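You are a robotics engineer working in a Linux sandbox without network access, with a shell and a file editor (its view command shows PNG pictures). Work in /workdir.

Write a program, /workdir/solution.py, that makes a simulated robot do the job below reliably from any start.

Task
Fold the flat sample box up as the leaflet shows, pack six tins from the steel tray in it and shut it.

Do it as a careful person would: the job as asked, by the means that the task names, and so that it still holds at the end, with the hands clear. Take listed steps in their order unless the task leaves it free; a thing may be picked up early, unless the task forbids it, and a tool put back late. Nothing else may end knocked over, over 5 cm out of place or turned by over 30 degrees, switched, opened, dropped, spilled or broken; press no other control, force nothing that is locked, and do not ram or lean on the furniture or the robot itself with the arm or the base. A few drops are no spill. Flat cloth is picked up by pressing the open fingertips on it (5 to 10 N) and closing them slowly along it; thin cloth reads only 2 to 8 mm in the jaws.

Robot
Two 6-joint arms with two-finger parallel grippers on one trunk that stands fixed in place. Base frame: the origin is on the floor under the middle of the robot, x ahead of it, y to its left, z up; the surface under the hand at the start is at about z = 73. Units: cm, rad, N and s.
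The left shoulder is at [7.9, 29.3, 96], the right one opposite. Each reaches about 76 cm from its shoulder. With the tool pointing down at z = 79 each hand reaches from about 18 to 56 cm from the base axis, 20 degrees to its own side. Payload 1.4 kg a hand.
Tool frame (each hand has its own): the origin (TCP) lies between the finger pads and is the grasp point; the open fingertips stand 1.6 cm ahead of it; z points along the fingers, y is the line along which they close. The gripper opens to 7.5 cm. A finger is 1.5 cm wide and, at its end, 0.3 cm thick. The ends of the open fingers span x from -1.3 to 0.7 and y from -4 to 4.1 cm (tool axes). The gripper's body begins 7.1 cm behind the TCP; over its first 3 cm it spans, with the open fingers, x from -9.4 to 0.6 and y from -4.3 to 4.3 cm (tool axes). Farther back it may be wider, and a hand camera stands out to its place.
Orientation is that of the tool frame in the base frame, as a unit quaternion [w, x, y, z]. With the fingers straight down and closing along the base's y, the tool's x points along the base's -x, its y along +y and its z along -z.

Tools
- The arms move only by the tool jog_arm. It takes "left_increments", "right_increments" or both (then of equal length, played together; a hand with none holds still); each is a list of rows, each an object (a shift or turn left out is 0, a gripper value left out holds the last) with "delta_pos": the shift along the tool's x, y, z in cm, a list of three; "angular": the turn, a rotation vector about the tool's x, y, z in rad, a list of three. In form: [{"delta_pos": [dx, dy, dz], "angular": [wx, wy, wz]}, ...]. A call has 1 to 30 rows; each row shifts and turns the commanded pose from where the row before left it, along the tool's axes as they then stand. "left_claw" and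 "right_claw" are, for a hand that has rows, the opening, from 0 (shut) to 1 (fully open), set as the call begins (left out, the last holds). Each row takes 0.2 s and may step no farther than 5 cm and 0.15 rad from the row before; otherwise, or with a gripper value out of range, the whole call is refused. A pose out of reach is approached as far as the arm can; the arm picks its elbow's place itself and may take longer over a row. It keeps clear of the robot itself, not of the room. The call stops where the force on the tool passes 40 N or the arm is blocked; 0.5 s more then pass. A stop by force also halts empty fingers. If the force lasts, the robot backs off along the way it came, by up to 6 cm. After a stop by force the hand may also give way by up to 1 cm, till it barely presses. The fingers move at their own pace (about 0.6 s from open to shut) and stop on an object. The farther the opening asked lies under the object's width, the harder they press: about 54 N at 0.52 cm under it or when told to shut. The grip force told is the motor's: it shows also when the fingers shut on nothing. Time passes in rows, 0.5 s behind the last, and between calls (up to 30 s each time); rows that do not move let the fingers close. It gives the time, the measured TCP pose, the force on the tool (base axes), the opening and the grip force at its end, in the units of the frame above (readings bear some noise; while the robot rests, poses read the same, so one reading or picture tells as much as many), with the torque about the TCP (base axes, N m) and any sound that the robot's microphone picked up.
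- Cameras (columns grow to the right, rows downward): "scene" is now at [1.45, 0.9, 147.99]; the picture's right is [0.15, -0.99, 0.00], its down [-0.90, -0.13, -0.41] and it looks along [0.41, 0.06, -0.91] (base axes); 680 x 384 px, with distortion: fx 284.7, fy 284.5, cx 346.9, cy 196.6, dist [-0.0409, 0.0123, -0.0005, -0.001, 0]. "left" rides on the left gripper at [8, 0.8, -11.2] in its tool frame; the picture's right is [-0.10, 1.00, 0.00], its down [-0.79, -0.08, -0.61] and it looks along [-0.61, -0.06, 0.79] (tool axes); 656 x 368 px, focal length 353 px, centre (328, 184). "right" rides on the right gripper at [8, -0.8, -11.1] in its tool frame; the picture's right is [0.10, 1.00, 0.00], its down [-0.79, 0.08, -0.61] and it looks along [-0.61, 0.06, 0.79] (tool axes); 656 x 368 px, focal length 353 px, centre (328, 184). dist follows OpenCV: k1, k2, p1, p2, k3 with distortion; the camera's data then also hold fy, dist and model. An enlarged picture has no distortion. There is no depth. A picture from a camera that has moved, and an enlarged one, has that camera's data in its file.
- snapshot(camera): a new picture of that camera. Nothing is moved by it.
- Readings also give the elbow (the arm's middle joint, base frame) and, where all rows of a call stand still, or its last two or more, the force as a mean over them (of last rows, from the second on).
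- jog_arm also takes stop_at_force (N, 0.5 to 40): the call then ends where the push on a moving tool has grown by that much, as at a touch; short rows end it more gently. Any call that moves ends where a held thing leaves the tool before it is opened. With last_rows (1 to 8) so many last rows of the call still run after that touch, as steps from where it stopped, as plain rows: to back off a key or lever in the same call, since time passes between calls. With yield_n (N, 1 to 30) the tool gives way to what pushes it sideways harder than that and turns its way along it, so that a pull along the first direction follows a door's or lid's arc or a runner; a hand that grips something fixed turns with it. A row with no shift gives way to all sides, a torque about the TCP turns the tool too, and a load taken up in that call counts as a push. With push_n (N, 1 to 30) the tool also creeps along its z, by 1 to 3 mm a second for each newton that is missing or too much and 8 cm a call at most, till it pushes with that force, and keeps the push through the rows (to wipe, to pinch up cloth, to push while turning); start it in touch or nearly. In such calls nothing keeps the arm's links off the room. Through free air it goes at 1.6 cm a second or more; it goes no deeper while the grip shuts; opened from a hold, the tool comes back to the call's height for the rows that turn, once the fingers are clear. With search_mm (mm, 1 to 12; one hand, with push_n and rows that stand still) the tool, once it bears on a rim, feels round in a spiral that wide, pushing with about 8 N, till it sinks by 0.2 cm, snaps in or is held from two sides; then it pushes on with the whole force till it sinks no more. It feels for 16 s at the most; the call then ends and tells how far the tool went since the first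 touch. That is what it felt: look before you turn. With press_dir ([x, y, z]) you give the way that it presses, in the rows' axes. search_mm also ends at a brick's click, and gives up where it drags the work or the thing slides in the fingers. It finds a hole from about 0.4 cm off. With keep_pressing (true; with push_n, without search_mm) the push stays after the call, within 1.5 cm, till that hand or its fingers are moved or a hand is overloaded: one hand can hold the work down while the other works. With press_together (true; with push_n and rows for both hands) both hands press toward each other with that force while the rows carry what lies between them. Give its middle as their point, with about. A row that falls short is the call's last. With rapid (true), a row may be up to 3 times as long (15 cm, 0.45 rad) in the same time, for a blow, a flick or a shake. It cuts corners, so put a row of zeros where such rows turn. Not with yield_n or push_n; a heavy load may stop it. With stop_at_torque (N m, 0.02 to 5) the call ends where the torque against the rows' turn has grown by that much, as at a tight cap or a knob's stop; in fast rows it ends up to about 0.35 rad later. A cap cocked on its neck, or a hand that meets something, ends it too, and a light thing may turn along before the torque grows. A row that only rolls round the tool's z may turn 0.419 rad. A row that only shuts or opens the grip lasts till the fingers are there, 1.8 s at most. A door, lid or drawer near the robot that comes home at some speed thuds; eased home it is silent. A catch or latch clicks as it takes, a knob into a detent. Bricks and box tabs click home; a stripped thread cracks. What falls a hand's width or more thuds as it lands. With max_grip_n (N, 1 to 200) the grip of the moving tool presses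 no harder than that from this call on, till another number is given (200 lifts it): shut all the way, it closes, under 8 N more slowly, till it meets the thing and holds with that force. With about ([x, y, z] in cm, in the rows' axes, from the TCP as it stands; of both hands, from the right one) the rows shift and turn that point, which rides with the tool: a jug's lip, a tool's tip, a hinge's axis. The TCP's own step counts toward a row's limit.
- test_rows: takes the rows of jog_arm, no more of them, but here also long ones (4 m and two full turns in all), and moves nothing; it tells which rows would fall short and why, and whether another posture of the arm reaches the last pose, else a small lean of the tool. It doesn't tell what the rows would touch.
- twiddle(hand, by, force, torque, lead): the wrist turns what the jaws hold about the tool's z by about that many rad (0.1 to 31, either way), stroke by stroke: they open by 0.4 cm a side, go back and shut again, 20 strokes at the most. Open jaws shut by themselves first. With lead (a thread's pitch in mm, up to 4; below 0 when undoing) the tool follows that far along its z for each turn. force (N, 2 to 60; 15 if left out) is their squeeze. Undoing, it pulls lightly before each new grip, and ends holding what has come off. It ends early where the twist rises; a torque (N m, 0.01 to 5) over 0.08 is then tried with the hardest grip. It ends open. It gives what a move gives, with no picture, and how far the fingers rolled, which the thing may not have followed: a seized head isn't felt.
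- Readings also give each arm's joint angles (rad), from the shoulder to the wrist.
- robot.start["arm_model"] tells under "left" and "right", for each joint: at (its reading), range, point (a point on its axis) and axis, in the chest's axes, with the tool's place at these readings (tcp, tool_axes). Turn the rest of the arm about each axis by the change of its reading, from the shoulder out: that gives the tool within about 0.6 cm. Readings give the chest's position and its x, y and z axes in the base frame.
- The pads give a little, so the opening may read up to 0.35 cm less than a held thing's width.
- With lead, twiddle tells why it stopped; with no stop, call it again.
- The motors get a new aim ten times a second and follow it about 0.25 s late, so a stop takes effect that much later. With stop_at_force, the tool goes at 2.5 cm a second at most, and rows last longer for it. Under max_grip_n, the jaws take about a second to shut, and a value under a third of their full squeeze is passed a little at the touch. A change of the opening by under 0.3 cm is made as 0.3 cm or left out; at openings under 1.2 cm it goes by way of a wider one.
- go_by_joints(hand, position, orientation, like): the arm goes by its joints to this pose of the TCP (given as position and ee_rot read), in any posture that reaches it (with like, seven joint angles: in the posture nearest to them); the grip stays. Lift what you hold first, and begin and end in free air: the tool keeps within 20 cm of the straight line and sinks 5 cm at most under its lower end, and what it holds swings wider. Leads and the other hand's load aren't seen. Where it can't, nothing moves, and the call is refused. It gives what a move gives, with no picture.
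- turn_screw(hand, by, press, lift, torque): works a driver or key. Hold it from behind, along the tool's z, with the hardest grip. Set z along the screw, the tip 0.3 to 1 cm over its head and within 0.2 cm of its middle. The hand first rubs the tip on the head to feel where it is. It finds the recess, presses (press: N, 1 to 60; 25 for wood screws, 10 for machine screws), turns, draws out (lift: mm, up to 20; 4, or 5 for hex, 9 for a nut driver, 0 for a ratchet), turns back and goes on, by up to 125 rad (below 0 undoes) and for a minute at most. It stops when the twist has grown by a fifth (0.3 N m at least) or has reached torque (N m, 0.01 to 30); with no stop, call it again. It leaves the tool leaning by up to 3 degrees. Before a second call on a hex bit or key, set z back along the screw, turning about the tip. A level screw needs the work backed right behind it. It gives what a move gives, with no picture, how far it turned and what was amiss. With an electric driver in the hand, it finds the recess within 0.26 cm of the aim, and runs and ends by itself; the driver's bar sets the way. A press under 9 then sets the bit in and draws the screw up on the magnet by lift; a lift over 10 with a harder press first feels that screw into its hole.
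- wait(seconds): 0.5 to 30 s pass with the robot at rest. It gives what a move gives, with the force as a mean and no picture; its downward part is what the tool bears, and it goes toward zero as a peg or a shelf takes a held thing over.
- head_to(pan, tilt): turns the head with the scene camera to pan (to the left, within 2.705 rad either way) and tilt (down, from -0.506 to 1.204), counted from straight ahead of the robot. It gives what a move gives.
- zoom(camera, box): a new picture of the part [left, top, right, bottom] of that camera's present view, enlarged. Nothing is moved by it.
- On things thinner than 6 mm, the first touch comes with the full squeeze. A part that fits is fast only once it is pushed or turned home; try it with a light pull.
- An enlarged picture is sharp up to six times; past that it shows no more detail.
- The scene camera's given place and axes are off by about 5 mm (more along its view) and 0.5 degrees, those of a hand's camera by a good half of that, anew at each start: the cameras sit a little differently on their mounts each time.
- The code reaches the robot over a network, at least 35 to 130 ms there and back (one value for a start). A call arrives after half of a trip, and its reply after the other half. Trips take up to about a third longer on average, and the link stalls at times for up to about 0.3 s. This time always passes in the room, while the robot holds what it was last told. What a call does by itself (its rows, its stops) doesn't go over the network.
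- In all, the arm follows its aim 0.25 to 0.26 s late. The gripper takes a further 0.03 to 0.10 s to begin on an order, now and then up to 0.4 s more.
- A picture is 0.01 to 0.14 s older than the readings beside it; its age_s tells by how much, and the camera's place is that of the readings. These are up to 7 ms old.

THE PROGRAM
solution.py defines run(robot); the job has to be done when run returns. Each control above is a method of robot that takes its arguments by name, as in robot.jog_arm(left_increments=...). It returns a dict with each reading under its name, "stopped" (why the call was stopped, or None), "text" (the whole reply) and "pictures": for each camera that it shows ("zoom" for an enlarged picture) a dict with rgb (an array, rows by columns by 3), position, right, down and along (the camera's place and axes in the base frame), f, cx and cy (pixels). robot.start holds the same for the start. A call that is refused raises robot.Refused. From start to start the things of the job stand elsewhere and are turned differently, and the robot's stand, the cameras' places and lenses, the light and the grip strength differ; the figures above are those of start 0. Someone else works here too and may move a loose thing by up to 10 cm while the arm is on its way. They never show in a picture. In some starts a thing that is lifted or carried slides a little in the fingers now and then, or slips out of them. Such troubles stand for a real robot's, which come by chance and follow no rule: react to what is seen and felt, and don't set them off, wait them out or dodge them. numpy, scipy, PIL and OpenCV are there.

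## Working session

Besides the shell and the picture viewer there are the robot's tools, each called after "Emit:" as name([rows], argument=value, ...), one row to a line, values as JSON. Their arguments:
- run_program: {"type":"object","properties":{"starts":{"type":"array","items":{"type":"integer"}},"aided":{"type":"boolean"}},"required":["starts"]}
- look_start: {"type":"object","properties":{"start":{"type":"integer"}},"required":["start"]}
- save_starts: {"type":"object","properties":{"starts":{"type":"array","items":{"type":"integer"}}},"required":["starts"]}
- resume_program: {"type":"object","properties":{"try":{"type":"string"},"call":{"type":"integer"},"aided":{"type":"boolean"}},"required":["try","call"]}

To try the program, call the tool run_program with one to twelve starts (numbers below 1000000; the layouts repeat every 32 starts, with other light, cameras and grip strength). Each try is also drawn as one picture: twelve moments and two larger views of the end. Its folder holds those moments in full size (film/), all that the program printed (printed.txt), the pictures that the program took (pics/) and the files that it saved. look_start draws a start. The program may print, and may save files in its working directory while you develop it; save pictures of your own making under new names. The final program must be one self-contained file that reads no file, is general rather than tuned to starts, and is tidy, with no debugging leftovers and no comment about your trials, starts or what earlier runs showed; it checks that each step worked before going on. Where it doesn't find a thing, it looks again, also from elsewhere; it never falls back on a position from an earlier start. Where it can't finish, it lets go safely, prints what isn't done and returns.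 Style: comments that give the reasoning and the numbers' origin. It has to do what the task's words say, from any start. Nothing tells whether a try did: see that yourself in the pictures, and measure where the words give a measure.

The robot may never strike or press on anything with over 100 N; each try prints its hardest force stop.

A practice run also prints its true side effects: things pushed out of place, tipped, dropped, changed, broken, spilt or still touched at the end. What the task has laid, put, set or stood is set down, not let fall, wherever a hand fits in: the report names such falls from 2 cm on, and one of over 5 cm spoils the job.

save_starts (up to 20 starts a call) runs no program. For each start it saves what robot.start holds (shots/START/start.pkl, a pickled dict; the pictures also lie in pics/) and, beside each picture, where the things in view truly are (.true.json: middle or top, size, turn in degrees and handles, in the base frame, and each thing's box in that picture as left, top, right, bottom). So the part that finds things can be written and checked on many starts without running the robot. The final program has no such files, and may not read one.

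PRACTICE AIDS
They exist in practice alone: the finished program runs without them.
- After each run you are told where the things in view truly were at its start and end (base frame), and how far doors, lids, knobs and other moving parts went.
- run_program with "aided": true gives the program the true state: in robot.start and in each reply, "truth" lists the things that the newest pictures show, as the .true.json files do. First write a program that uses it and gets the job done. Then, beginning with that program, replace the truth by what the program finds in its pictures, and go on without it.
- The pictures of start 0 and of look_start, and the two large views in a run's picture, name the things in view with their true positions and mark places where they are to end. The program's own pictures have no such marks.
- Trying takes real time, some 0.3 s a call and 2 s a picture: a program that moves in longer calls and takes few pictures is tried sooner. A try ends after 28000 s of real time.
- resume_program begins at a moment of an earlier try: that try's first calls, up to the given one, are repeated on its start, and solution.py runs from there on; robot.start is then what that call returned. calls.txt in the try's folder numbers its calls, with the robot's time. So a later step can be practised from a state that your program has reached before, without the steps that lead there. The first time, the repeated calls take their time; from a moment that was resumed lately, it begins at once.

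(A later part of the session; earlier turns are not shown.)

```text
truly, at the end (base frame, cm): flat sample box middle [41.6, -22.9, 73.1], turned -176.0 degrees; tin middle [46.7, -25.3, 74.4], turned -106.0 degrees; flat sample box inside top [41.6, -23.1, 73.3], turned -176.0 degrees; tin middle [41.2, -25.9, 74.4], turned -112.0 degrees; tin middle [39.4, -10.9, 75.7], turned -61.0 degrees; tin middle [36.0, -20.9, 74.4], turned 81.0 degrees; tin middle [42.0, -20.0, 74.4], turned 44.0 degrees; tin middle [36.3, -26.5, 74.4], turned 104.0 degrees; flat sample box right lid wing middle [34.1, -43.6, 75.0], turned to 94.4 degrees (shut 90.0, open 0.0); flat sample box right back ear middle [35.2, -30.6, 75.6], turned to 92.1 degrees (shut 90.0, open 0.0); flat sample box lid flap middle [43.7, -51.2, 74.5], turned to 41.1 degrees (shut 90.0, open 0.0); flat sample box lid middle [43.1, -42.6, 73.2], turned to -0.0 degrees (shut 90.0, open 0.0); flat sample box back wall middle [42.4, -33.0, 73.1], turned to 0.0 degrees (shut 90.0, open 0.0); flat sample box right side middle [32.0, -23.6, 75.6], turned to 89.2 degrees (shut 90.0, open 0.0); flat sample box left lid wing middle [52.2, -42.2, 75.0], turned to 92.9 degrees (shut 90.0, open 0.0); flat sample box left back ear middle [49.0, -29.6, 75.6], turned to 92.3 degrees (shut 90.0, open 0.0)
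truly, parts that move: flat sample box right side turns from 90 (shut) to 0 (open) degrees: 0 at the start, 0 to 147.4 on the way, 89.2 at the end; flat sample box right front ear turns from 90 (shut) to 0 (open) degrees: -0 at the start, -24.2 to 142.8 on the way, 89.6 at the end; flat sample box right back ear turns from 90 (shut) to 0 (open) degrees: 0 at the start, -24.5 to 172 on the way, 92.1 at the end; flat sample box front wall turns from 90 (shut) to 0 (open) degrees: -0 at the start, -5.8 to 92.9 on the way, 89.4 at the end; flat sample box wall top turns from 90 (shut) to 0 (open) degrees: -0 at the start, -0.4 to 90.9 on the way, 90.6 at the end; flat sample box back wall turns from 90 (shut) to 0 (open) degrees: -0 at the start, -1.5 to 0.4 on the way, 0 at the end; flat sample box inner wall turns from 90 (shut) to 0 (open) degrees: -0 at the start, -0.1 to 109.6 on the way, 88.6 at the end; flat sample box right lid wing turns from 90 (shut) to 0 (open) degrees: 0 at the start, 0 to 172 on the way, 94.4 at the end
While folding the far front ear in: the jaws have missed the card.
While folding the far front ear in: the hands can't reach the box for this.
While folding the far front ear in: the hands can't reach the box for this.
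While packing the tins: stopped in row 2 (left hand): the force on the tool passed its limit at 48 N (the readings are from after the stop); the commanded pose is now the measured one.
While packing the tins: no loose tin is within reach.
While packing the tins: no loose tin is within reach.
While packing the tins: no loose tin is within reach.
While packing the tins: no loose tin is within reach.
While packing the tins: no loose tin is within reach.
While packing the tins: no loose tin is within reach.
While packing the tins: no loose tin is within reach.
While packing the tins: no loose tin is within reach.
While packing the tins: no loose tin is within reach.
While packing the tins: no loose tin is within reach.
While packing the tins: no loose tin is within reach.
While packing the tins: no loose tin is within reach.
Failed at packing the tins. Not done: packing the tins; shutting the lid.

start 95: the program ran to its end; ended at 1205 s after 801 calls; force stops 0; side effects: none; picture: runs/073_start95/film.png
truly, at the start (base frame, cm): flat sample box middle [48.8, -10.2, 73.1], turned 153.0 degrees; tin middle [49.2, 23.0, 74.5], turned -159.0 degrees; flat sample box inside top [48.7, -10.4, 73.3], turned 153.0 degrees; tin middle [59.9, 23.7, 74.5], turned -136.0 degrees; tin middle [54.2, 28.7, 74.5], turned 178.0 degrees; tin middle [60.5, 12.9, 74.5], turned -67.0 degrees; tin middle [54.9, 18.0, 74.5], turned -113.0 degrees; tin middle [65.6, 18.6, 74.5], turned -90.0 degrees; flat sample box right back ear middle [33.4, -13.6, 73.1], turned to 0.0 degrees (shut 90.0, open 0.0); flat sample box right side middle [38.0, -4.6, 73.1], turned to 0.0 degrees (shut 90.0, open 0.0); flat sample box right lid wing middle [29.7, -22.9, 73.1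], turned to 0.0 degrees (shut 90.0, open 0.0); flat sample box right front ear middle [42.8, 4.5, 73.1], turned to -0.0 degrees (shut 90.0, open 0.0); steel tray middle [57.4, 20.8, 73.6], turned -132.0 degrees; flat sample box back wall middle [44.1, -19.2, 73.1], turned to -0.0 degrees (shut 90.0, open 0.0); flat sample box lid middle [39.7, -27.7, 73.1], turned to -0.0 degrees (shut 90.0, open 0.0); flat sample box front wall middle [53.4, -1.2, 73.1], turned to -0.0 degrees (shut 90.0, open 0.0)
truly, at the end (base frame, cm): flat sample box middle [41.9, -23.3, 73.1], turned -177.0 degrees; tin middle [47.1, -26.2, 74.4], turned 110.0 degrees; flat sample box inside top [41.9, -23.5, 73.3], turned -177.0 degrees; tin middle [41.7, -27.4, 74.4], turned -72.0 degrees; tin middle [36.4, -27.0, 74.4], turned 114.0 degrees; tin middle [46.4, -20.4, 74.4], turned -87.0 degrees; tin middle [42.0, -21.7, 74.4], turned 108.0 degrees; tin middle [36.1, -21.1, 74.4], turned 24.0 degrees; flat sample box right back ear middle [35.4, -31.0, 75.6], turned to 90.3 degrees (shut 90.0, open 0.0); flat sample box back wall middle [42.3, -31.1, 75.6], turned to 87.7 degrees (shut 90.0, open 0.0); flat sample box right lid wing middle [32.9, -24.3, 75.8], turned to 93.7 degrees (shut 90.0, open 0.0); flat sample box lid middle [41.9, -24.0, 77.7], turned to 94.9 degrees (shut 90.0, open 0.0); flat sample box right side middle [32.3, -23.9, 75.6], turned to 89.7 degrees (shut 90.0, open 0.0); flat sample box left lid wing middle [50.9, -23.3, 75.8], turned to 95.9 degrees (shut 90.0, open 0.0); flat sample box wall top middle [41.5, -16.0, 78.1], turned to 90.1 degrees (shut 90.0, open 0.0); flat sample box right front ear middle [34.8, -16.4, 75.6], turned to 89.6 degrees (shut 90.0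, open 0.0)
truly, parts that move: flat sample box right back ear turns from 90 (shut) to 0 (open) degrees: 0 at the start, -24.7 to 172 on the way, 90.3 at the end; flat sample box right side turns from 90 (shut) to 0 (open) degrees: 0 at the start, 0 to 147.7 on the way, 89.7 at the end; flat sample box right lid wing turns from 90 (shut) to 0 (open) degrees: 0 at the start, 0 to 171.5 on the way, 93.7 at the end; flat sample box right front ear turns from 90 (shut) to 0 (open) degrees: -0 at the start, -24.5 to 142.6 on the way, 89.6 at the end; flat sample box back wall turns from 90 (shut) to 0 (open) degrees: -0 at the start, -1 to 90.6 on the way, 87.7 at the end; flat sample box lid turns from 90 (shut) to 0 (open) degrees: -0 at the start, -0.3 to 94.9 on the way, 94.9 at the end; flat sample box front wall turns from 90 (shut) to 0 (open) degrees: -0 at the start, -1.2 to 93.5 on the way, 89.4 at the end; flat sample box lid flap turns from 90 (shut) to 0 (open) degrees: 0 at the start, 0 to 110.6 on the way, 84.7 at the end
The box is folded, holds six tins and is shut.

start 65: the program ran to its end; ended at 1255 s after 842 calls; force stops 0; side effects: none; picture: runs/073_start65/film.png
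truly, at the start (base frame, cm): flat sample box middle [46.2, -3.3, 73.1], turned 165.0 degrees; tin middle [37.8, 20.9, 74.5], turned 144.0 degrees; flat sample box inside top [46.2, -3.4, 73.3], turned 165.0 degrees; tin middle [45.3, 22.5, 74.5], turned 98.0 degrees; tin middle [51.2, 31.5, 74.5], turned 75.0 degrees; tin middle [36.3, 28.4, 74.5], turned 167.0 degrees; tin middle [52.7, 24.0, 74.5], turned 52.0 degrees; tin middle [43.7, 29.9, 74.5], turned 121.0 degrees; flat sample box right side middle [34.5, -0.1, 73.1], turned to 0.0 degrees (shut 90.0, open 0.0); flat sample box right back ear middle [31.9, -9.9, 73.1], turned to 0.0 degrees (shut 90.0, open 0.0); flat sample box right front ear middle [37.2, 9.8, 73.1], turned to -0.0 degrees (shut 90.0, open 0.0); steel tray middle [44.5, 26.2, 73.6], turned 102.0 degrees; flat sample box right lid wing middle [30.3, -19.8, 73.1], turned to 0.0 degrees (shut 90.0, open 0.0); flat sample box back wall middle [43.6, -13.1, 73.1], turned to -0.0 degrees (shut 90.0, open 0.0); flat sample box front wall middle [48.8, 6.5, 73.1], turned to -0.0 degrees (shut 90.0, open 0.0); flat sample box wall top middle [49.5, 9.2, 73.1], turned to -0.0 degrees (shut 90.0, open 0.0)
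truly, at the end (base frame, cm): flat sample box middle [40.3, -20.7, 73.1], turned -175.0 degrees; tin middle [45.7, -23.3, 74.4], turned 164.0 degrees; flat sample box inside top [40.3, -20.8, 73.3], turned -175.0 degrees; tin middle [34.8, -24.6, 74.4], turned 161.0 degrees; tin middle [45.0, -17.4, 74.4], turned -172.0 degrees; tin middle [40.1, -18.6, 74.4], turned 3.0 degrees; tin middle [34.5, -18.7, 74.4], turned 14.0 degrees; flat sample box right back ear middle [33.9, -28.5, 75.6], turned to 89.7 degrees (shut 90.0, open 0.0); flat sample box back wall middle [40.9, -28.4, 75.6], turned to 87.6 degrees (shut 90.0, open 0.0); steel tray middle [44.5, 26.2, 73.6], turned 102.0 degrees; flat sample box right lid wing middle [31.3, -21.9, 75.8], turned to 94.0 degrees (shut 90.0, open 0.0); flat sample box lid middle [40.3, -21.4, 77.7], turned to 95.0 degrees (shut 90.0, open 0.0); flat sample box right side middle [30.6, -21.4, 75.6], turned to 89.7 degrees (shut 90.0, open 0.0); flat sample box left lid wing middle [49.4, -20.4, 75.8], turned to 93.4 degrees (shut 90.0, open 0.0); flat sample box left side middle [49.9, -19.9, 75.6], turned to 89.7 degrees (shut 90.0, open 0.0); flat sample box wall top middle [39.7, -13.3, 78.0], turned to 92.9 degrees (shut 90.0, open 0.0)
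truly, parts that move: flat sample box right side turns from 90 (shut) to 0 (open) degrees: 0 at the start, 0 to 140.8 on the way, 89.7 at the end; flat sample box right back ear turns from 90 (shut) to 0 (open) degrees: 0 at the start, -13 to 172 on the way, 89.7 at the end; flat sample box right front ear turns from 90 (shut) to 0 (open) degrees: -0 at the start, -13 to 142 on the way, 89.6 at the end; flat sample box right lid wing turns from 90 (shut) to 0 (open) degrees: 0 at the start, 0 to 172 on the way, 94 at the end; flat sample box back wall turns from 90 (shut) to 0 (open) degrees: -0 at the start, -1.5 to 90.6 on the way, 87.6 at the end; flat sample box front wall turns from 90 (shut) to 0 (open) degrees: -0 at the start, -0.5 to 93.8 on the way, 89.5 at the end; flat sample box wall top turns from 90 (shut) to 0 (open) degrees: -0 at the start, -0.4 to 107.8 on the way, 92.9 at the end; flat sample box lid flap turns from 90 (shut) to 0 (open) degrees: 0 at the start, 0 to 115.8 on the way, 84 at the end
While folding the near back ear in: the jaws have missed the card.
While doubling the front wall: the ears block the inner wall.
The box is folded, holds six tins and is shut.

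start 73: the program ran to its end; ended at 1220 s after 818 calls; force stops 0; side effects: none; picture: runs/073_start73/film.png
truly, at the start (base frame, cm): flat sample box middle [38.7, -15.8, 73.1], turned -158.0 degrees; tin middle [39.0, 19.3, 74.5], turned -158.0 degrees; flat sample box inside top [38.7, -16.0, 73.3], turned -158.0 degrees; tin middle [38.6, 26.9, 74.5], turned 156.0 degrees; tin middle [46.2, 27.2, 74.5], turned 133.0 degrees; tin middle [46.9, 12.0, 74.5], turned -135.0 degrees; tin middle [46.6, 19.6, 74.5], turned 179.0 degrees; tin middle [39.3, 11.7, 74.5], turned -112.0 degrees; flat sample box inner wall middle [32.9, -1.3, 73.1], turned to 0.0 degrees (shut 90.0, open 0.0); flat sample box wall top middle [33.9, -3.8, 73.1], turned to -0.0 degrees (shut 90.0, open 0.0); flat sample box right front ear middle [23.6, -10.7, 73.1], turned to -0.0 degrees (shut 90.0, open 0.0); flat sample box front wall middle [34.9, -6.4, 73.1], turned to -0.0 degrees (shut 90.0, open 0.0); flat sample box right side middle [27.4, -20.3, 73.1], turned to 0.0 degrees (shut 90.0, open 0.0); steel tray middle [42.8, 19.4, 73.6], turned -177.0 degrees; flat sample box left front ear middle [46.1, -1.8, 73.1], turned to -0.0 degrees (shut 90.0, open 0.0); flat sample box left side middle [49.9, -11.3, 73.1], turned to 0.0 degrees (shut 90.0, open 0.0)
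truly, at the end (base frame, cm): flat sample box middle [39.6, -20.2, 73.1], turned -175.0 degrees; tin middle [34.7, -23.9, 74.4], turned 86.0 degrees; flat sample box inside top [39.6, -20.4, 73.3], turned -175.0 degrees; tin middle [45.2, -22.8, 74.4], turned 151.0 degrees; tin middle [39.5, -23.2, 74.4], turned 149.0 degrees; tin middle [44.8, -17.0, 74.4], turned 145.0 degrees; tin middle [39.6, -17.9, 74.4], turned -97.0 degrees; tin middle [34.0, -18.0, 74.4], turned -180.0 degrees; flat sample box right back ear middle [33.4, -28.0, 75.6], turned to 92.6 degrees (shut 90.0, open 0.0); flat sample box back wall middle [40.3, -27.9, 75.6], turned to 87.9 degrees (shut 90.0, open 0.0); flat sample box right lid wing middle [30.6, -21.5, 75.8], turned to 93.3 degrees (shut 90.0, open 0.0); flat sample box lid middle [39.6, -20.9, 77.7], turned to 94.7 degrees (shut 90.0, open 0.0); steel tray middle [42.8, 19.4, 73.6], turned -177.0 degrees; flat sample box right side middle [30.0, -21.1, 75.6], turned to 89.8 degrees (shut 90.0, open 0.0); flat sample box left lid wing middle [48.7, -19.8, 75.8], turned to 93.2 degrees (shut 90.0, open 0.0); flat sample box left side middle [49.2, -19.3, 75.6], turned to 89.8 degrees (shut 90.0, open 0.0)
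truly, parts that move: flat sample box inner wall turns from 90 (shut) to 0 (open) degrees: 0 at the start, -0.1 to 128.9 on the way, 94.9 at the end; flat sample box wall top turns from 90 (shut) to 0 (open) degrees: -0 at the start, -0.5 to 98.2 on the way, 84.2 at the end; flat sample box right front ear turns from 90 (shut) to 0 (open) degrees: -0 at the start, -16.3 to 142.7 on the way, 89.6 at the end; flat sample box front wall turns from 90 (shut) to 0 (open) degrees: -0 at the start, -0.5 to 93.2 on the way, 89.4 at the end; flat sample box right side turns from 90 (shut) to 0 (open) degrees: 0 at the start, 0 to 144.4 on the way, 89.8 at the end; flat sample box left front ear turns from 90 (shut) to 0 (open) degrees: -0 at the start, -23.3 to 142.8 on the way, 89.6 at the end; flat sample box left side turns from 90 (shut) to 0 (open) degrees: 0 at the start, 0 to 147.2 on the way, 89.8 at the end; flat sample box right lid wing turns from 90 (shut) to 0 (open) degrees: 0 at the start, 0 to 172 on the way, 93.3 at the end
The box is folded, holds six tins and is shut.

start 76: the program ran to its end; ended at 1251 s after 835 calls; force stops 1, the hardest at 40 N; side effects: none; picture: runs/073_start76/film.png
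truly, at the start (base frame, cm): flat sample box middle [47.8, -20.1, 73.1], turned -178.0 degrees; tin middle [58.6, 20.4, 74.5], turned -35.0 degrees; flat sample box inside top [47.9, -20.3, 73.3], turned -178.0 degrees; tin middle [45.5, 9.6, 74.5], turned -104.0 degrees; tin middle [60.3, 13.0, 74.5], turned -12.0 degrees; tin middle [43.8, 17.0, 74.5], turned -127.0 degrees; tin middle [51.2, 18.7, 74.5], turned -81.0 degrees; tin middle [52.9, 11.3, 74.5], turned -58.0 degrees; flat sample box right side middle [35.7, -20.6, 73.1], turned to 0.0 degrees (shut 90.0, open 0.0); flat sample box right front ear middle [35.4, -10.4, 73.1], turned to -0.0 degrees (shut 90.0, open 0.0); flat sample box front wall middle [47.4, -10.0, 73.1], turned to -0.0 degrees (shut 90.0, open 0.0); flat sample box right back ear middle [36.2, -30.7, 73.1], turned to 0.0 degrees (shut 90.0, open 0.0); flat sample box wall top middle [47.3, -7.2, 73.1], turned to -0.0 degrees (shut 90.0, open 0.0); flat sample box inner wall middle [47.2, -4.5, 73.1], turned to -0.0 degrees (shut 90.0, open 0.0); flat sample box back wall middle [48.2, -30.2, 73.1], turned to -0.0 degrees (shut 90.0, open 0.0); flat sample box right lid wing middle [37.6, -40.6, 73.1], turned to 0.0 degrees (shut 90.0, open 0.0)
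truly, at the end (base frame, cm): flat sample box middle [42.5, -20.9, 73.1], turned -175.0 degrees; tin middle [42.2, -24.2, 74.4], turned -69.0 degrees; flat sample box inside top [42.5, -21.1, 73.3], turned -175.0 degrees; tin middle [36.9, -25.0, 74.4], turned -62.0 degrees; tin middle [47.7, -18.4, 74.4], turned -130.0 degrees; tin middle [42.1, -18.4, 74.4], turned -120.0 degrees; tin middle [36.6, -19.1, 74.4], turned -126.0 degrees; flat sample box right back ear middle [36.2, -28.9, 75.6], turned to 89.4 degrees (shut 90.0, open 0.0); flat sample box back wall middle [43.2, -28.7, 75.6], turned to 87.7 degrees (shut 90.0, open 0.0); flat sample box right lid wing middle [33.5, -22.2, 75.8], turned to 95.4 degrees (shut 90.0, open 0.0); flat sample box lid middle [42.5, -21.6, 77.7], turned to 94.9 degrees (shut 90.0, open 0.0); flat sample box right side middle [32.8, -21.8, 75.6], turned to 89.7 degrees (shut 90.0, open 0.0); flat sample box left lid wing middle [51.5, -20.6, 75.8], turned to 95.6 degrees (shut 90.0, open 0.0); flat sample box left side middle [52.1, -20.1, 75.6], turned to 89.7 degrees (shut 90.0, open 0.0); flat sample box wall top middle [41.8, -13.6, 78.1], turned to 85.3 degrees (shut 90.0, open 0.0); flat sample box right front ear middle [35.1, -14.2, 75.6], turned to 89.6 degrees (shut 90.0, open 0.0)
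truly, parts that move: flat sample box right side turns from 90 (shut) to 0 (open) degrees: 0 at the start, 0 to 143.8 on the way, 89.7 at the end; flat sample box right front ear turns from 90 (shut) to 0 (open) degrees: -0 at the start, -14.2 to 144.5 on the way, 89.6 at the end; flat sample box front wall turns from 90 (shut) to 0 (open) degrees: -0 at the start, -5 to 93.6 on the way, 89.5 at the end; flat sample box right back ear turns from 90 (shut) to 0 (open) degrees: 0 at the start, -14.4 to 172 on the way, 89.4 at the end; flat sample box wall top turns from 90 (shut) to 0 (open) degrees: -0 at the start, -0.4 to 99.7 on the way, 85.3 at the end; flat sample box inner wall turns from 90 (shut) to 0 (open) degrees: -0 at the start, -0.3 to 120.2 on the way, 95.2 at the end; flat sample box back wall turns from 90 (shut) to 0 (open) degrees: -0 at the start, -1.5 to 90.5 on the way, 87.7 at the end; flat sample box right lid wing turns from 90 (shut) to 0 (open) degrees: 0 at the start, 0 to 172 on the way, 95.4 at the end
While raising the near side: stopped in row 1 (right hand): the force on the tool passed its limit at 40 N (the readings are from after the stop); the commanded pose is now the measured one.
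The box is folded, holds six tins and is shut.

start 83: the program ran to its end; ended at 1329 s after 870 calls; force stops 0; side effects: none; picture: runs/073_start83/film.png
truly, at the start (base frame, cm): flat sample box middle [44.5, -16.5, 73.1], turned 153.0 degrees; tin middle [63.3, 21.3, 74.5], turned 85.0 degrees; flat sample box inside top [44.4, -16.7, 73.3], turned 153.0 degrees; tin middle [52.6, 21.2, 74.5], turned 154.0 degrees; tin middle [58.0, 15.8, 74.5], turned 131.0 degrees; tin middle [57.9, 26.6, 74.5], turned 108.0 degrees; tin middle [47.3, 15.7, 74.5], turned -159.0 degrees; tin middle [52.7, 10.4, 74.5], turned 177.0 degrees; flat sample box right side middle [33.7, -10.9, 73.1], turned to 0.0 degrees (shut 90.0, open 0.0); flat sample box right back ear middle [29.1, -19.9, 73.1], turned to 0.0 degrees (shut 90.0, open 0.0); flat sample box right front ear middle [38.5, -1.8, 73.1], turned to -0.0 degrees (shut 90.0, open 0.0); flat sample box back wall middle [39.8, -25.5, 73.1], turned to -0.0 degrees (shut 90.0, open 0.0); flat sample box right lid wing middle [25.4, -29.2, 73.1], turned to 0.0 degrees (shut 90.0, open 0.0); flat sample box front wall middle [49.2, -7.5, 73.1], turned to -0.0 degrees (shut 90.0, open 0.0); flat sample box wall top middle [50.4, -5.1, 73.1], turned to -0.0 degrees (shut 90.0, open 0.0); flat sample box inner wall middle [51.7, -2.6, 73.1], turned to -0.0 degrees (shut 90.0, open 0.0)
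truly, at the end (base frame, cm): flat sample box middle [40.3, -22.8, 73.1], turned -177.0 degrees; tin middle [45.6, -25.6, 74.4], turned 54.0 degrees; flat sample box inside top [40.4, -23.0, 73.3], turned -177.0 degrees; tin middle [40.2, -26.4, 74.4], turned 99.0 degrees; tin middle [35.1, -26.5, 74.4], turned -4.0 degrees; tin middle [45.5, -19.9, 74.4], turned -157.0 degrees; tin middle [40.2, -20.5, 74.4], turned 128.0 degrees; tin middle [34.5, -20.6, 74.4], turned 8.0 degrees; flat sample box right back ear middle [33.9, -30.5, 75.6], turned to 89.4 degrees (shut 90.0, open 0.0); flat sample box back wall middle [40.8, -30.6, 75.6], turned to 87.6 degrees (shut 90.0, open 0.0); flat sample box right lid wing middle [31.3, -23.8, 75.8], turned to 93.1 degrees (shut 90.0, open 0.0); flat sample box lid middle [40.4, -23.5, 77.7], turned to 95.0 degrees (shut 90.0, open 0.0); flat sample box right side middle [30.7, -23.4, 75.6], turned to 89.7 degrees (shut 90.0, open 0.0); flat sample box left lid wing middle [49.4, -22.8, 75.8], turned to 94.3 degrees (shut 90.0, open 0.0); flat sample box left side middle [50.0, -22.3, 75.6], turned to 89.7 degrees (shut 90.0, open 0.0); flat sample box wall top middle [39.9, -15.5, 78.0], turned to 93.7 degrees (shut 90.0, open 0.0)
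truly, parts that move: flat sample box right side turns from 90 (shut) to 0 (open) degrees: 0 at the start, 0 to 145.8 on the way, 89.7 at the end; flat sample box right back ear turns from 90 (shut) to 0 (open) degrees: 0 at the start, -20.4 to 172 on the way, 89.4 at the end; flat sample box right front ear turns from 90 (shut) to 0 (open) degrees: -0 at the start, -20.2 to 141.8 on the way, 89.6 at the end; flat sample box back wall turns from 90 (shut) to 0 (open) degrees: -0 at the start, -1.6 to 90.5 on the way, 87.6 at the end; flat sample box right lid wing turns from 90 (shut) to 0 (open) degrees: 0 at the start, 0 to 171.1 on the way, 93.1 at the end; flat sample box front wall turns from 90 (shut) to 0 (open) degrees: -0 at the start, -1.2 to 92.9 on the way, 89.5 at the end; flat sample box wall top turns from 90 (shut) to 0 (open) degrees: -0 at the start, -0.4 to 97.1 on the way, 93.7 at the end; flat sample box inner wall turns from 90 (shut) to 0 (open) degrees: -0 at the start, -0 to 108.3 on the way, 85.9 at the end
While packing the tins: a tin is not where it was.
The box is folded, holds six tins and is shut.

start 94: the program ran to its end; ended at 1000 s after 690 calls; force stops 0; side effects: none; picture: runs/073_start94/film.png
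truly, at the start (base frame, cm): flat sample box middle [44.4, -30.2, 73.1], turned -171.0 degrees; tin middle [44.9, -1.3, 74.5], turned -25.0 degrees; flat sample box inside top [44.4, -30.3, 73.3], turned -171.0 degrees; tin middle [37.3, -1.3, 74.5], turned -71.0 degrees; tin middle [44.9, 6.3, 74.5], turned -48.0 degrees; tin middle [37.3, 6.3, 74.5], turned -94.0 degrees; tin middle [29.7, 6.3, 74.5], turned -140.0 degrees; tin middle [29.7, -1.3, 74.5], turned -117.0 degrees; flat sample box right front ear middle [30.8, -21.9, 73.1], turned to -0.0 degrees (shut 90.0, open 0.0); steel tray middle [37.3, 2.5, 73.6], turned -90.0 degrees; flat sample box right side middle [32.4, -32.1, 73.1], turned to 0.0 degrees (shut 90.0, open 0.0); flat sample box front wall middle [42.8, -20.2, 73.1], turned to -0.0 degrees (shut 90.0, open 0.0); flat sample box wall top middle [42.4, -17.4, 73.1], turned to -0.0 degrees (shut 90.0, open 0.0); flat sample box inner wall middle [41.9, -14.7, 73.1], turned to -0.0 degrees (shut 90.0, open 0.0); flat sample box right back ear middle [34.0, -42.0, 73.1], turned to 0.0 degrees (shut 90.0, open 0.0); flat sample box back wall middle [46.0, -40.2, 73.1], turned to -0.0 degrees (shut 90.0, open 0.0)
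truly, at the end (base frame, cm): flat sample box middle [40.0, -24.1, 73.1], turned 174.0 degrees; tin middle [34.0, -27.3, 74.4], turned -179.0 degrees; flat sample box inside top [40.0, -24.3, 73.3], turned 174.0 degrees; tin middle [45.6, -21.8, 74.4], turned -80.0 degrees; tin middle [41.0, -21.9, 74.4], turned -139.0 degrees; tin middle [39.2, -27.3, 74.4], turned 172.0 degrees; tin middle [34.8, -21.3, 74.4], turned 127.0 degrees; flat sample box right back ear middle [32.4, -30.7, 75.6], turned to 89.5 degrees (shut 90.0, open 0.0); flat sample box back wall middle [39.2, -31.8, 75.6], turned to 88.9 degrees (shut 90.0, open 0.0); flat sample box lid middle [39.9, -24.7, 77.7], turned to 93.8 degrees (shut 90.0, open 0.0); flat sample box right lid wing middle [30.9, -23.6, 75.8], turned to 95.0 degrees (shut 90.0, open 0.0); flat sample box right side middle [30.4, -23.2, 75.6], turned to 89.6 degrees (shut 90.0, open 0.0); flat sample box left lid wing middle [48.9, -25.4, 75.8], turned to 94.6 degrees (shut 90.0, open 0.0); flat sample box left side middle [49.6, -25.1, 75.6], turned to 89.6 degrees (shut 90.0, open 0.0); flat sample box wall top middle [40.7, -16.8, 78.0], turned to 93.1 degrees (shut 90.0, open 0.0); flat sample box lid flap middle [40.6, -17.6, 75.4], turned to 86.1 degrees (shut 90.0, open 0.0)
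truly, parts that move: flat sample box right front ear turns from 90 (shut) to 0 (open) degrees: -0 at the start, -19.8 to 142.6 on the way, 89.6 at the end; flat sample box right side turns from 90 (shut) to 0 (open) degrees: 0 at the start, 0 to 146 on the way, 89.6 at the end; flat sample box front wall turns from 90 (shut) to 0 (open) degrees: -0 at the start, -3.5 to 93.7 on the way, 89.4 at the end; flat sample box wall top turns from 90 (shut) to 0 (open) degrees: -0 at the start, -0.5 to 97.8 on the way, 93.1 at the end; flat sample box inner wall turns from 90 (shut) to 0 (open) degrees: -0 at the start, -0 to 110.3 on the way, 86.1 at the end; flat sample box right back ear turns from 90 (shut) to 0 (open) degrees: 0 at the start, -20 to 172 on the way, 89.5 at the end; flat sample box back wall turns from 90 (shut) to 0 (open) degrees: -0 at the start, -1.1 to 90.5 on the way, 88.9 at the end; flat sample box right lid wing turns from 90 (shut) to 0 (open) degrees: 0 at the start, 0 to 171.5 on the way, 95 at the end
The box is folded, holds six tins and is shut.
```

```bash
cd /workdir; cat dev/g.sh dev/h.sh dev/l.sh; cat dev/off.py; W=230 dev/g.sh 073_start80 0 9999 'STEP|TROUBLE|PLAN|LOOK|SURVEY' | awk '/doubling/{f=1} f' | head -100
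```

```text
#!/bin/bash
# dev/g.sh RUN [from] [to] [regex]
d=/workdir/runs/$1; [ -d $d ] || d=$(ls -d /workdir/runs/$1* | tail -1); awk -v a=${2:-0} -v b=${3:-99999} '$1>=a&&$1<=b' $d/log.txt | grep -E "${4:-PLAN|LOOK|SURVEY|UNSURE|TEXT|TROUBLE|CAL|BAD|TINS|END}" | cut -c1-${W:-220}
#!/bin/bash
# dev/h.sh RUN stepRegex [regex] : from the first such step on; D = angles to drop
n=$(grep -E "STEP $2" /workdir/runs/$1/log.txt | head -1 | cut -d' ' -f1)
W=600 /workdir/dev/g.sh $1 $n ${TO:-9999} "${3:-.}" | sed -E "s/ (${D:-(far|near)(B|W|F)?|front|rim|inner})=[-0-9\/]*//g; s/ M [-0-9.,]*//; s/ tip / /; s/\(the readings.*//; s/; the commanded.*//" | cut -c1-${C:-170}
#!/bin/bash
W=260 /workdir/dev/g.sh $1 ${2:-0} ${3:-99999} "${4:-.}" | sed -E "s/ (far|near)(B|W|F)?=[-0-9\/]*//g; s/ (front|rim|inner)=[-0-9\/]*//g; s/ M [-0-9.,]*//; s/ near wing.*far wing=[0-9]*//; s/ w 0.0 [0-9]*//; s/ tip / /" | cut -c1-150
# offline: load a job state. usage: exec(open('/workdir/dev/off.py').read()); s=load('058_start11',321)
import sys,pickle,types,os,glob
os.chdir('/tmp')
src=''.join(open(f).read() for f in sorted(glob.glob('/workdir/dev/src/*.py')))+open('/workdir/dev/lab2.py').read()
exec(src,globals())
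Job.setbacks=0;Job.whim=np.zeros(6)
def load(run,call):
    d,what,edge=pickle.loads(pickle.load(open('/workdir/runs/%s/snap.pkl'%run,'rb'))[call])
    s=Job.__new__(Job);s.top_bent=False;s.__dict__.update(d);return s
def worst(s,hand,pose,stage):
    q=arm_angles(hand,pose)[0];b=arm_balls(hand,pose,q,stage.opening);out=[]
    for name,p in NET.items():
        g=np.where(ON_FINGER&(name in stage.touched),9,p.distance(apply(inverse(stage.frames[name]),b)))-RADII-KEEP;out.append((round(g.min(),2),name,int(g.argmin())))
    for name,sl in [('thing',k) for k in s.room.obstacles()]+[('table',s.room.table),('plate',ROBOT_BODY[0])]:
        g=sl.distance(b)-RADII-KEEP
        if name=='plate': g=np.where(ON_HAND,g,99)
        if name=='table' and 'table' in stage.touched: g=np.where(ON_FINGER,9,g)
        out.append((round(g.min(),2),name,int(g.argmin())))
    return [(float(a),n,(np.round(HAND_BALLS[k,[0,2,5]],1).tolist() if k<len(HAND_BALLS) else 'link')) for a,n,k in sorted(out)[:2]]
def why(s,n=3,holder=False):
    old=s.choose
    def choose(hand,poses,stages,cost,batch=250):
        r=old(hand,poses,stages,cost,batch)
        if holder or stages[0].other is None:
            q,room=s.room.reach(hand,poses);ok=np.flatnonzero(room.min(1)>0.05);print(hand,'reachable',len(ok),'of',len(poses),'result',r)
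            if not len(ok): k=room.min(1).argmax();print('   best room',room[k].round(2),'q',q[k,room[k].argmin()].round(2))
            for i in ok[np.argsort(cost[ok])[:n]]:
                sp=np.array([s.room.spare(hand,poses[[i]][:,[j]],[st])[0] for j,st in enumerate(stages)]);j=sp.argmin()
                print('  ',i,round(cost[i],2),np.round(poses[i,1,:3,2],2),np.round(poses[i,1,:3,0],2),np.round(sp,1),j,worst(s,hand,poses[i,j],stages[j]))
        return r
    s.choose=choose
def at(run,call):
    L=pickle.load(open('/workdir/runs/%s/looks.pkl'%run,'rb'))
    l=[l for l in L if l[0]==call][0];s=Job.__new__(Job);s.__dict__.update(pickle.loads(l[3]));return s
def look_at(run,call):
    "state before the look at this call, and its view"
    d='/workdir/runs/%s/'%run;L=pickle.load(open(d+'looks.pkl','rb'))
    pics=sorted(glob.glob(d+'pics/*.png'),key=lambda f:int(os.path.basename(f).split('_')[0]));pics=[p for p in pics if int(os.path.basename(p).split('_')[0])>0]
    k=[i for i,l in enumerate(L) if l[0]==call][0];n,cam,pic,st,T=L[k]
    s=Job.__new__(Job);s.__dict__.update(pickle.loads(st));img=cv2.imread(pics[k])
    return s,s.masked(cam,dict(pic,rgb=img[...,::-1].copy())),img,T
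def draw(s,view,img,world=None,col=(0,0,255)):
    w=world or s.world;idx,px,_=visible_cuts(view,w.camera(view),w.frames())
    for p in px: cv2.circle(img,tuple(map(int,p)),2,col,-1)
    return img
def fs(f): return '%s%d/%d w%d/%d s%d '%('' if f.good else 'BAD ',len(f.found),len(f.expected),f.wrong,f.card,f.score)+' '.join('%s=%.0f'%(sh(k),v) for k,v in f.world.angles().items() if k in ('back','lid','flap'))
def sil(s,view,img,world=None):
    w=world or s.world;pose,frames=w.camera(view),w.frames()
    px=np.mgrid[4:view.size[0]:8,4:view.size[1]:8].reshape(2,-1).T;px=px[view.shows(px)]
    card=np.isfinite(first_panel_hit(frames,pose[:3,3],view.onto_plane(px,pose,TABLE_Z)));g=view.green(px[None])[0]
    img=np.clip(255*(img/255.)**0.6,0,255).astype(np.uint8)
    for p,c,k in zip(px,card,g):
        if c!=k: cv2.circle(img,tuple(map(int,p)),2,(0,0,255) if c else (255,0,0),-1)
    return img
402 STEP doubling the front wall t=563 real=1063
402 PLAN rim right along -2.7 flip 1 skew 0 back 1.8 top 41
418 LOOK r 48/48 w2/268 s49 box 38.6,-18.7,-0.9  rim=6 inner=2 far=83 farF=69 farB=83 near=85 nearF=71 nearB=82
418 STEP doubling the front wall t=586 real=1096
418 PLAN rim right along -2.7 flip 1 skew 0 back 1.8 top 49
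436 LOOK r 47/47 w1/261 s48 box 38.5,-18.7,-1.0  rim=10 inner=4 far=83 farF=69 farB=83 near=85 nearF=71 nearB=82
436 STEP doubling the front wall t=603 real=1128
436 PLAN rim right along -2.7 flip 1 skew 0 back 1.7 top 70
449 LOOK r 48/48 w2/248 s49 box 38.5,-19.4,-0.7  rim=18 inner=7 far=83 farF=69 farB=83 near=86 nearF=71 nearB=82
449 STEP doubling the front wall t=617 real=1152
449 PLAN left m0.8 z 0.0,-0.6,-0.8 | at -2,-2,2 z 0.0,-0.0,-1.0
469 LOOK l 32/34 w0/127 s33 r5 box 38.6,-19.9,-1.5  front=42 rim=21 inner=9 far=83 farF=69 farB=83 near=86 nearF=71 nearB=82
469 STEP doubling the front wall t=641 real=1200
469 PLAN right m-0.1 z -0.0,-0.3,-1.0
481 LOOK r 27/27 w8/301 s25 box 38.7,-19.6,-0.4  front=42 rim=50 inner=7 far=77 farF=69 farB=84 near=86 nearF=72 nearB=82
481 STEP doubling the front wall t=660 real=1240
481 PLAN left m0.3 z 0.2,-0.7,-0.7 | at 0,-2,2 z -0.0,0.3,-1.0
510 TROUBLE the ears block the inner wall ['double_front', 'roll_front', 'roll']
518 SURVEY  260/273 w6/813 s239 r200 box 38.7,-19.3,-1.0  front=51 rim=52 inner=9 far=82 farF=74 farB=84 near=81 nearF=70 nearB=82
519 STEP doubling the front wall t=706 real=1324
519 PLAN left m0.3 z 0.2,-0.7,-0.7 | at 0,-2,2 z -0.0,0.3,-1.0
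567 LOOK l 30/31 w0/290 s28 r8 box 38.5,-18.8,-1.0  front=49 rim=43 inner=64 far=85 farF=81 farB=84 near=83 nearF=73 nearB=83
567 STEP doubling the front wall t=767 real=1462
567 PLAN left m0.4 z 0.2,-0.5,-0.9 | at 0,-2,2 z -0.0,0.3,-1.0
607 LOOK l 23/24 w0/265 s21 r0 box 38.3,-17.9,-0.7  front=49 rim=42 inner=64 far=85 farF=80 farB=84 near=86 nearF=76 nearB=82
607 STEP doubling the front wall t=818 real=1567
607 PLAN left m0.7 z 0.2,-0.4,-0.9 | at -2,-5,2 z 0.1,0.2,-1.0
647 LOOK l 25/25 w1/242 s24 r4 box 38.5,-17.4,0.8  front=50 rim=42 inner=63 far=85 farF=81 farB=84 near=86 nearF=76 nearB=82
647 STEP doubling the front wall t=871 real=1689
647 PLAN left m0.7 z 0.2,-0.4,-0.9 | at -2,-5,2 z 0.1,0.2,-1.0
688 LOOK l 28/28 w3/242 s25 r6 box 38.4,-16.9,1.7  front=50 rim=42 inner=63 far=85 farF=81 farB=84 near=86 nearF=76 nearB=82
688 STEP doubling the front wall t=924 real=1801
688 PLAN left m0.5 z -0.0,-0.5,-0.9 | at 0,-2,2 z 0.0,0.3,-1.0
733 SURVEY  221/227 w2/809 s214 r212 box 37.9,-15.2,2.6  front=51 rim=42 inner=63 far=84 farF=80 farB=83 near=83 nearF=79 nearB=82
734 STEP doubling the front wall t=984 real=1928
734 PLAN left m0.6 z -0.0,-0.5,-0.9 | at 0,-2,2 z 0.0,0.3,-1.0
771 LOOK l 16/18 w4/247 s11 r0 box 38.4,-14.7,3.4  front=51 rim=42 inner=63 far=84 farF=80 farB=84 near=83 nearF=79 nearB=82
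771 STEP doubling the front wall t=1034 real=2040
771 PLAN left m0.6 z -0.0,-0.5,-0.9 | at 0,-2,2 z 0.0,0.3,-1.0
812 LOOK l 21/22 w1/264 s19 r-4 box 38.4,-13.8,3.6  front=48 rim=44 inner=65 far=85 farF=79 farB=83 near=83 nearF=80 nearB=82
812 STEP doubling the front wall t=1086 real=2138
812 PLAN left m0.6 z 0.0,-0.5,-0.9 | at 0,-2,2 z 0.0,0.3,-1.0
851 LOOK l 19/20 w2/250 s17 r0 box 38.0,-13.2,3.9  front=48 rim=43 inner=64 far=84 farF=80 farB=84 near=83 nearF=80 nearB=83
851 STEP doubling the front wall t=1137 real=2225
851 PLAN left m0.9 z -0.0,-0.4,-0.9 | at -2,-5,2 z 0.1,0.2,-1.0
891 LOOK l 36/36 w0/256 s35 r20 box 38.0,-12.6,5.0  front=49 rim=43 inner=64 far=85 farF=80 farB=84 near=83 nearF=80 nearB=83
891 STEP doubling the front wall t=1189 real=2308
891 PLAN left m0.9 z -0.0,-0.4,-0.9 | at -2,-5,2 z 0.1,0.2,-1.0
931 LOOK l 24/25 w9/239 s18 r7 box 37.9,-12.4,5.8  front=48 rim=43 inner=65 far=85 farF=80 farB=83 near=83 nearF=80 nearB=83
931 STEP doubling the front wall t=1239 real=2394
931 PLAN left m0.9 z -0.0,-0.4,-0.9 | at -2,-5,2 z 0.2,0.2,-1.0
974 LOOK l 34/34 w3/252 s32 r18 box 37.8,-12.0,6.3  front=49 rim=43 inner=65 far=85 farF=80 farB=82 near=83 nearF=80 nearB=83
974 STEP doubling the front wall t=1291 real=2486
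974 PLAN left m0.9 z -0.0,-0.4,-0.9 | at -2,-5,2 z 0.2,0.2,-1.0
1014 LOOK l 33/33 w1/250 s31 r20 box 37.8,-11.7,6.5  front=49 rim=43 inner=65 far=85 farF=80 farB=82 near=83 nearF=80 nearB=83
1014 STEP doubling the front wall t=1343 real=2575
1014 PLAN left m0.9 z -0.0,-0.4,-0.9 | at -2,-5,2 z 0.2,0.2,-1.0
1054 LOOK l 38/39 w0/253 s36 r19 box 38.0,-11.2,7.7  front=48 rim=43 inner=65 far=85 farF=80 farB=83 near=83 nearF=80 nearB=83
1054 STEP doubling the front wall t=1393 real=2675
1054 PLAN left m0.9 z 0.0,-0.4,-0.9 | at -2,-5,2 z 0.2,0.2,-1.0
1094 LOOK l 30/30 w1/248 s29 r11 box 38.0,-11.2,7.8  front=49 rim=43 inner=65 far=85 farF=80 farB=83 near=83 nearF=80 nearB=83
1094 STEP doubling the front wall t=1444 real=2762
1094 PLAN left m0.9 z -0.0,-0.4,-0.9 | at -2,-5,2 z 0.2,0.2,-1.0
1134 LOOK l 35/36 w1/253 s33 r16 box 38.2,-10.7,8.5  front=48 rim=43 inner=65 far=85 farF=80 farB=82 near=83 nearF=80 nearB=83
1134 STEP doubling the front wall t=1496 real=2854
1134 PLAN left m0.9 z -0.0,-0.4,-0.9 | at -2,-5,2 z 0.2,0.2,-1.0
1174 LOOK l 36/36 w3/252 s34 r16 box 38.1,-10.4,8.6  front=49 rim=42 inner=65 far=85 farF=80 farB=82 near=83 nearF=80 nearB=83
```

View /workdir/runs/073_start80/film.png

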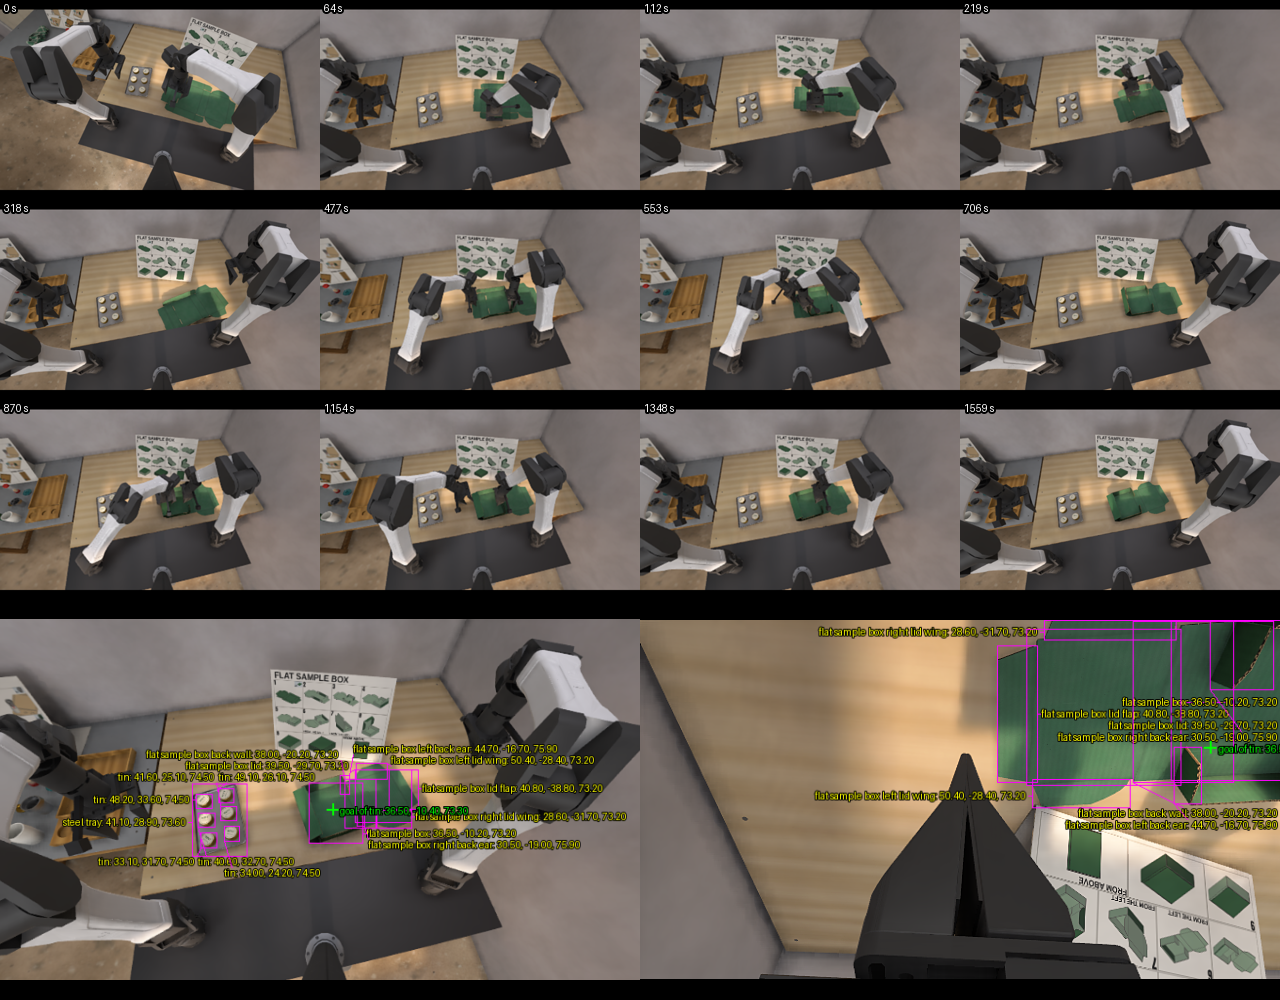

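```bash
cd /workdir; grep -n "def \|^class \|^[A-Z_, ]* = " dev/src/h_skills.py | cut -c1-150; awk '/def plan_roll/,/def plan_lift|def plan_flatten/' dev/src/h_skills.py
```

```text
4:YIELD, SET = 15.0, 0.6  # a crease keeps this share of what it was bent beyond so many degrees
5:STANDING = 45  # a side at a greater angle can be taken by its faces
6:FLAT = 12  # a panel lifted by fewer degrees has its edge within a centimetre of the table
7:STEEP = 42  # from this angle on its edge slides up a pad that pushes it
10:def rest_after(angle):
14:def points_on(*panels):
21:SIDES = ("near", "far")
24:PINCHED = {"near": (4.97, 138, (0, 2.5, -2.5)), "far": (4.97, 138, (0, 2.5, -2.5)), "rim": (5.34, 98, (-2.7,)),
26:DOUBLE_WALL = ("front", "rim", "inner", "near front ear", "far front ear")
27:WALL_HEIGHT = 5.3
28:WALL_TOP = np.array([[u, 7.3, WALL_HEIGHT] for u in (0, 3, -3, 6, -6)])  # places for a fingertip on it, once it is locked
30:SHUTTING = [(87, 65), (86, 70), (86, 75), (86, 80), (86, 84), (87, 93)]
31:SQUARE = dict.fromkeys(("near", "far", "near front ear", "far front ear"), 89)
33:ROLL = [(58, 62), (72, 70), (86, 62), (88, 80), (88, 100), (88, 120), (89, 140), (89, 158)]
34:SQUEEZED = np.array([0, 7.3, 2.0])  # where the fingertips shut on the double wall
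35:TUCK_V = 6.0  # how far in the flap's edge is bent; the inner wall's face is at 6.8
36:LID_LEVER = 8.5  # how far from its crease the lid is pushed
39:def front_shape(front, bend, gripped=False):
48:def jaw_turn(out, lean, flip, skew):
55:def pinch_states(rest, length, top):
88:def rolled_tip(back, lean, angle):
95:class Pinch:
98:    def __init__(self, name, back, leaning, shutting, hand, along, flip, skew):
103:    def anchor(self, box):
107:    def pose(self, box, lean, opening, lift=0.0):
113:class Push:
116:    def __init__(self, merit, hand, poses, stages, normals):
120:class Hands(Eyes):
123:    def __init__(self, robot):
128:    def choose(self, hand, poses, stages, cost, batch=250):
144:    def angle(self, *names):
147:    def folded(self, box, **changes):
150:    def plan_pinch(self, box, name, rest):
173:    def pinch(self, plan, relief):
190:        def pressing(lean, opening, load, beside=0.0):
193:        def bear(states, load, opening, grip, beside=0.0):
227:    def plan_hold(self, box, hand, points, stages, touched=(), moves=()):
247:    def hold(self, hand, place, force, drop=0.0):
267:    def following(self, box, name, point, shapes, turns, openings, sides=(1, -1), touched=(), care=0.03):
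289:    def best_push(self, box, hand, poses, stages, normals, cost):
293:    def sweep(self, box, push):
297:    def with_holder(self, box, pushes, points, touched=(), moves=()):
310:    def gripping(self, box, name, way, points, shapes, opening, touched=()):
331:    def turn(self, plan, grip=30):
346:    def plan_ear(self, box, name, top):
368:    def plan_flatten(self, box, name):
386:    def plan_bend(self, box, top):
395:    def plan_scoop(self, box):
412:    def plan_roll(self, box):
440:    def span(self, shape, lean):
446:    def plan_squeeze(self, box):
457:    def tin_tops(self):
461:    def plan_lift(self, box):
473:    def lid_pushes(self, box, place, course):
483:    def plan_close(self, box):
496:    def plan_tuck(self, box, push, middle):
501:        def edge(back, lid, flap):
521:    def lead(self, push, steps, most=27):
534:    def push(self, push, last=None):
543:    def roll(self, push):
562:    def ratchet(self, hand, back, ahead):
575:    def squeeze(self, plan):
591:    def plan_press(self, box, points, touched):
596:    def press(self, hand, place, forces, drop=0.0):
602:    def close(self, push, tuck):
630:    def plan_drag(self, box, goal):
639:    def drag(self, hand, place, goal):
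647:    def plan_slide(self, box, goal):
666:    def slide(self, hand, places, goal):
677:    def shift_box(self, suits, count=150, settle=False):
697:    def let_go(self):
711:    def arrange(self, planner):
    def plan_roll(self, box):
        """Open jaws go astride the front wall: the outer fingertip stands it up, then the inner one takes the inner wall down.

        The ears stand a little proud. They would stick to an inner wall that met them
        while the front wall still rose, and be dragged inward till they block the fold.
        """
        rest = self.angle("rim", "inner")
        shapes = [{}] + [front_shape(front, max(bend, rest + 3)) for front, bend in ROLL]
        for shape in shapes[-4:]:  # by then the wall's top has pressed the ears down
            shape.update(SQUARE)
        shares = np.interp([rest] + [shape["rim"] + shape["inner"] for shape in shapes[1:]], (70, 80, 120, 158), (1, 0.78, 0.47, 0))
        skews, done = (0, 12, -12, 22, -22, 29, -29), self.folded(box, **front_shape(90, 180), **SQUARE)
        pushes = []
        for first, last, flip in product((-45, -37), (0, -7), (1, -1)):
            leans = last + shares * (first - last)
            openings = [self.span(shape, lean) for shape, lean in zip(shapes[2:], leans[2:])]
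            openings = [openings[0] + 0.6] * 2 + openings
            turns = np.array([[jaw_turn(box[:3, 1], lean, flip, skew) for lean in leans] for skew in skews])
            poses, stages, normals, _ = self.following(box, "inner", (0, 16.7), shapes, turns, openings, (-flip,), DOUBLE_WALL)
            upright = turns[:, -1]
            shut = frames_of(upright, apply(box, SQUEEZED) - TIP * upright[..., 2])
            drawn = frames_of(upright, shut[:, :3, 3] - 5.5 * upright[..., 2])
            poses = np.concatenate([poses, shut[:, None], drawn[:, None]], 1)
            stages += [Stage(1, done, DOUBLE_WALL), Stage(OPEN, done, DOUBLE_WALL)]
            cost = (first + 45) / 30 + abs(last) / 25 + np.abs(skews) / 70
            pushes += [self.best_push(box, hand, poses, stages, normals, cost) for hand in HANDS]
        return self.with_holder(box, pushes, points_on("floor"))

    def span(self, shape, lean):
        """The opening at which the outer fingertip touches the front wall, while the inner one bears on the inner wall."""
        frames = self.folded(np.eye(4), **shape)
        across, normal = jaw_turn(Y, lean, 1, 0)[:, 1], frames["front"][:3, 2]
        return (apply(frames["front"], WALL_V * Y) - apply(frames["inner"], [0, 16.7, -0.15])) @ normal / (across @ normal)

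    def plan_squeeze(self, box):
        """Jaws come down astride the double wall, upright, and can rock till they point outward."""
        options = [(along, flip, skew) for along in (0, 2, -2) for flip in (1, -1) for skew in (0, 12, -12, 22, -22)]
        turns = np.array([[jaw_turn(box[:3, 1], lean, flip, skew) for lean in (0, 0, 14, 0)] for _, flip, skew in options])
        points = apply(box, [SQUEEZED + along * X for along, _, _ in options])
        poses = frames_of(turns, points[:, None] - (TIP + np.array([[5.5], [0], [0], [5.5]])) * turns[..., 2])
        stages = [Stage(opening, self.folded(box), DOUBLE_WALL) for opening in (4, 4, 2, OPEN)]
        cost = np.array([abs(along) / 10 + abs(skew) / 50 for along, _, skew in options])
        plans = [self.best_push(box, hand, poses, stages, [Z], cost) for hand in HANDS]
        return max(filter(None, plans), key=lambda plan: plan.merit, default=None)

    def tin_tops(self):
        """Places to hold the packed box while its back rises: a hand on the front wall would let it tip."""
        return np.array(self.room.packed) + TIN_HEIGHT / 2 * Z

    def plan_lift(self, box):
```

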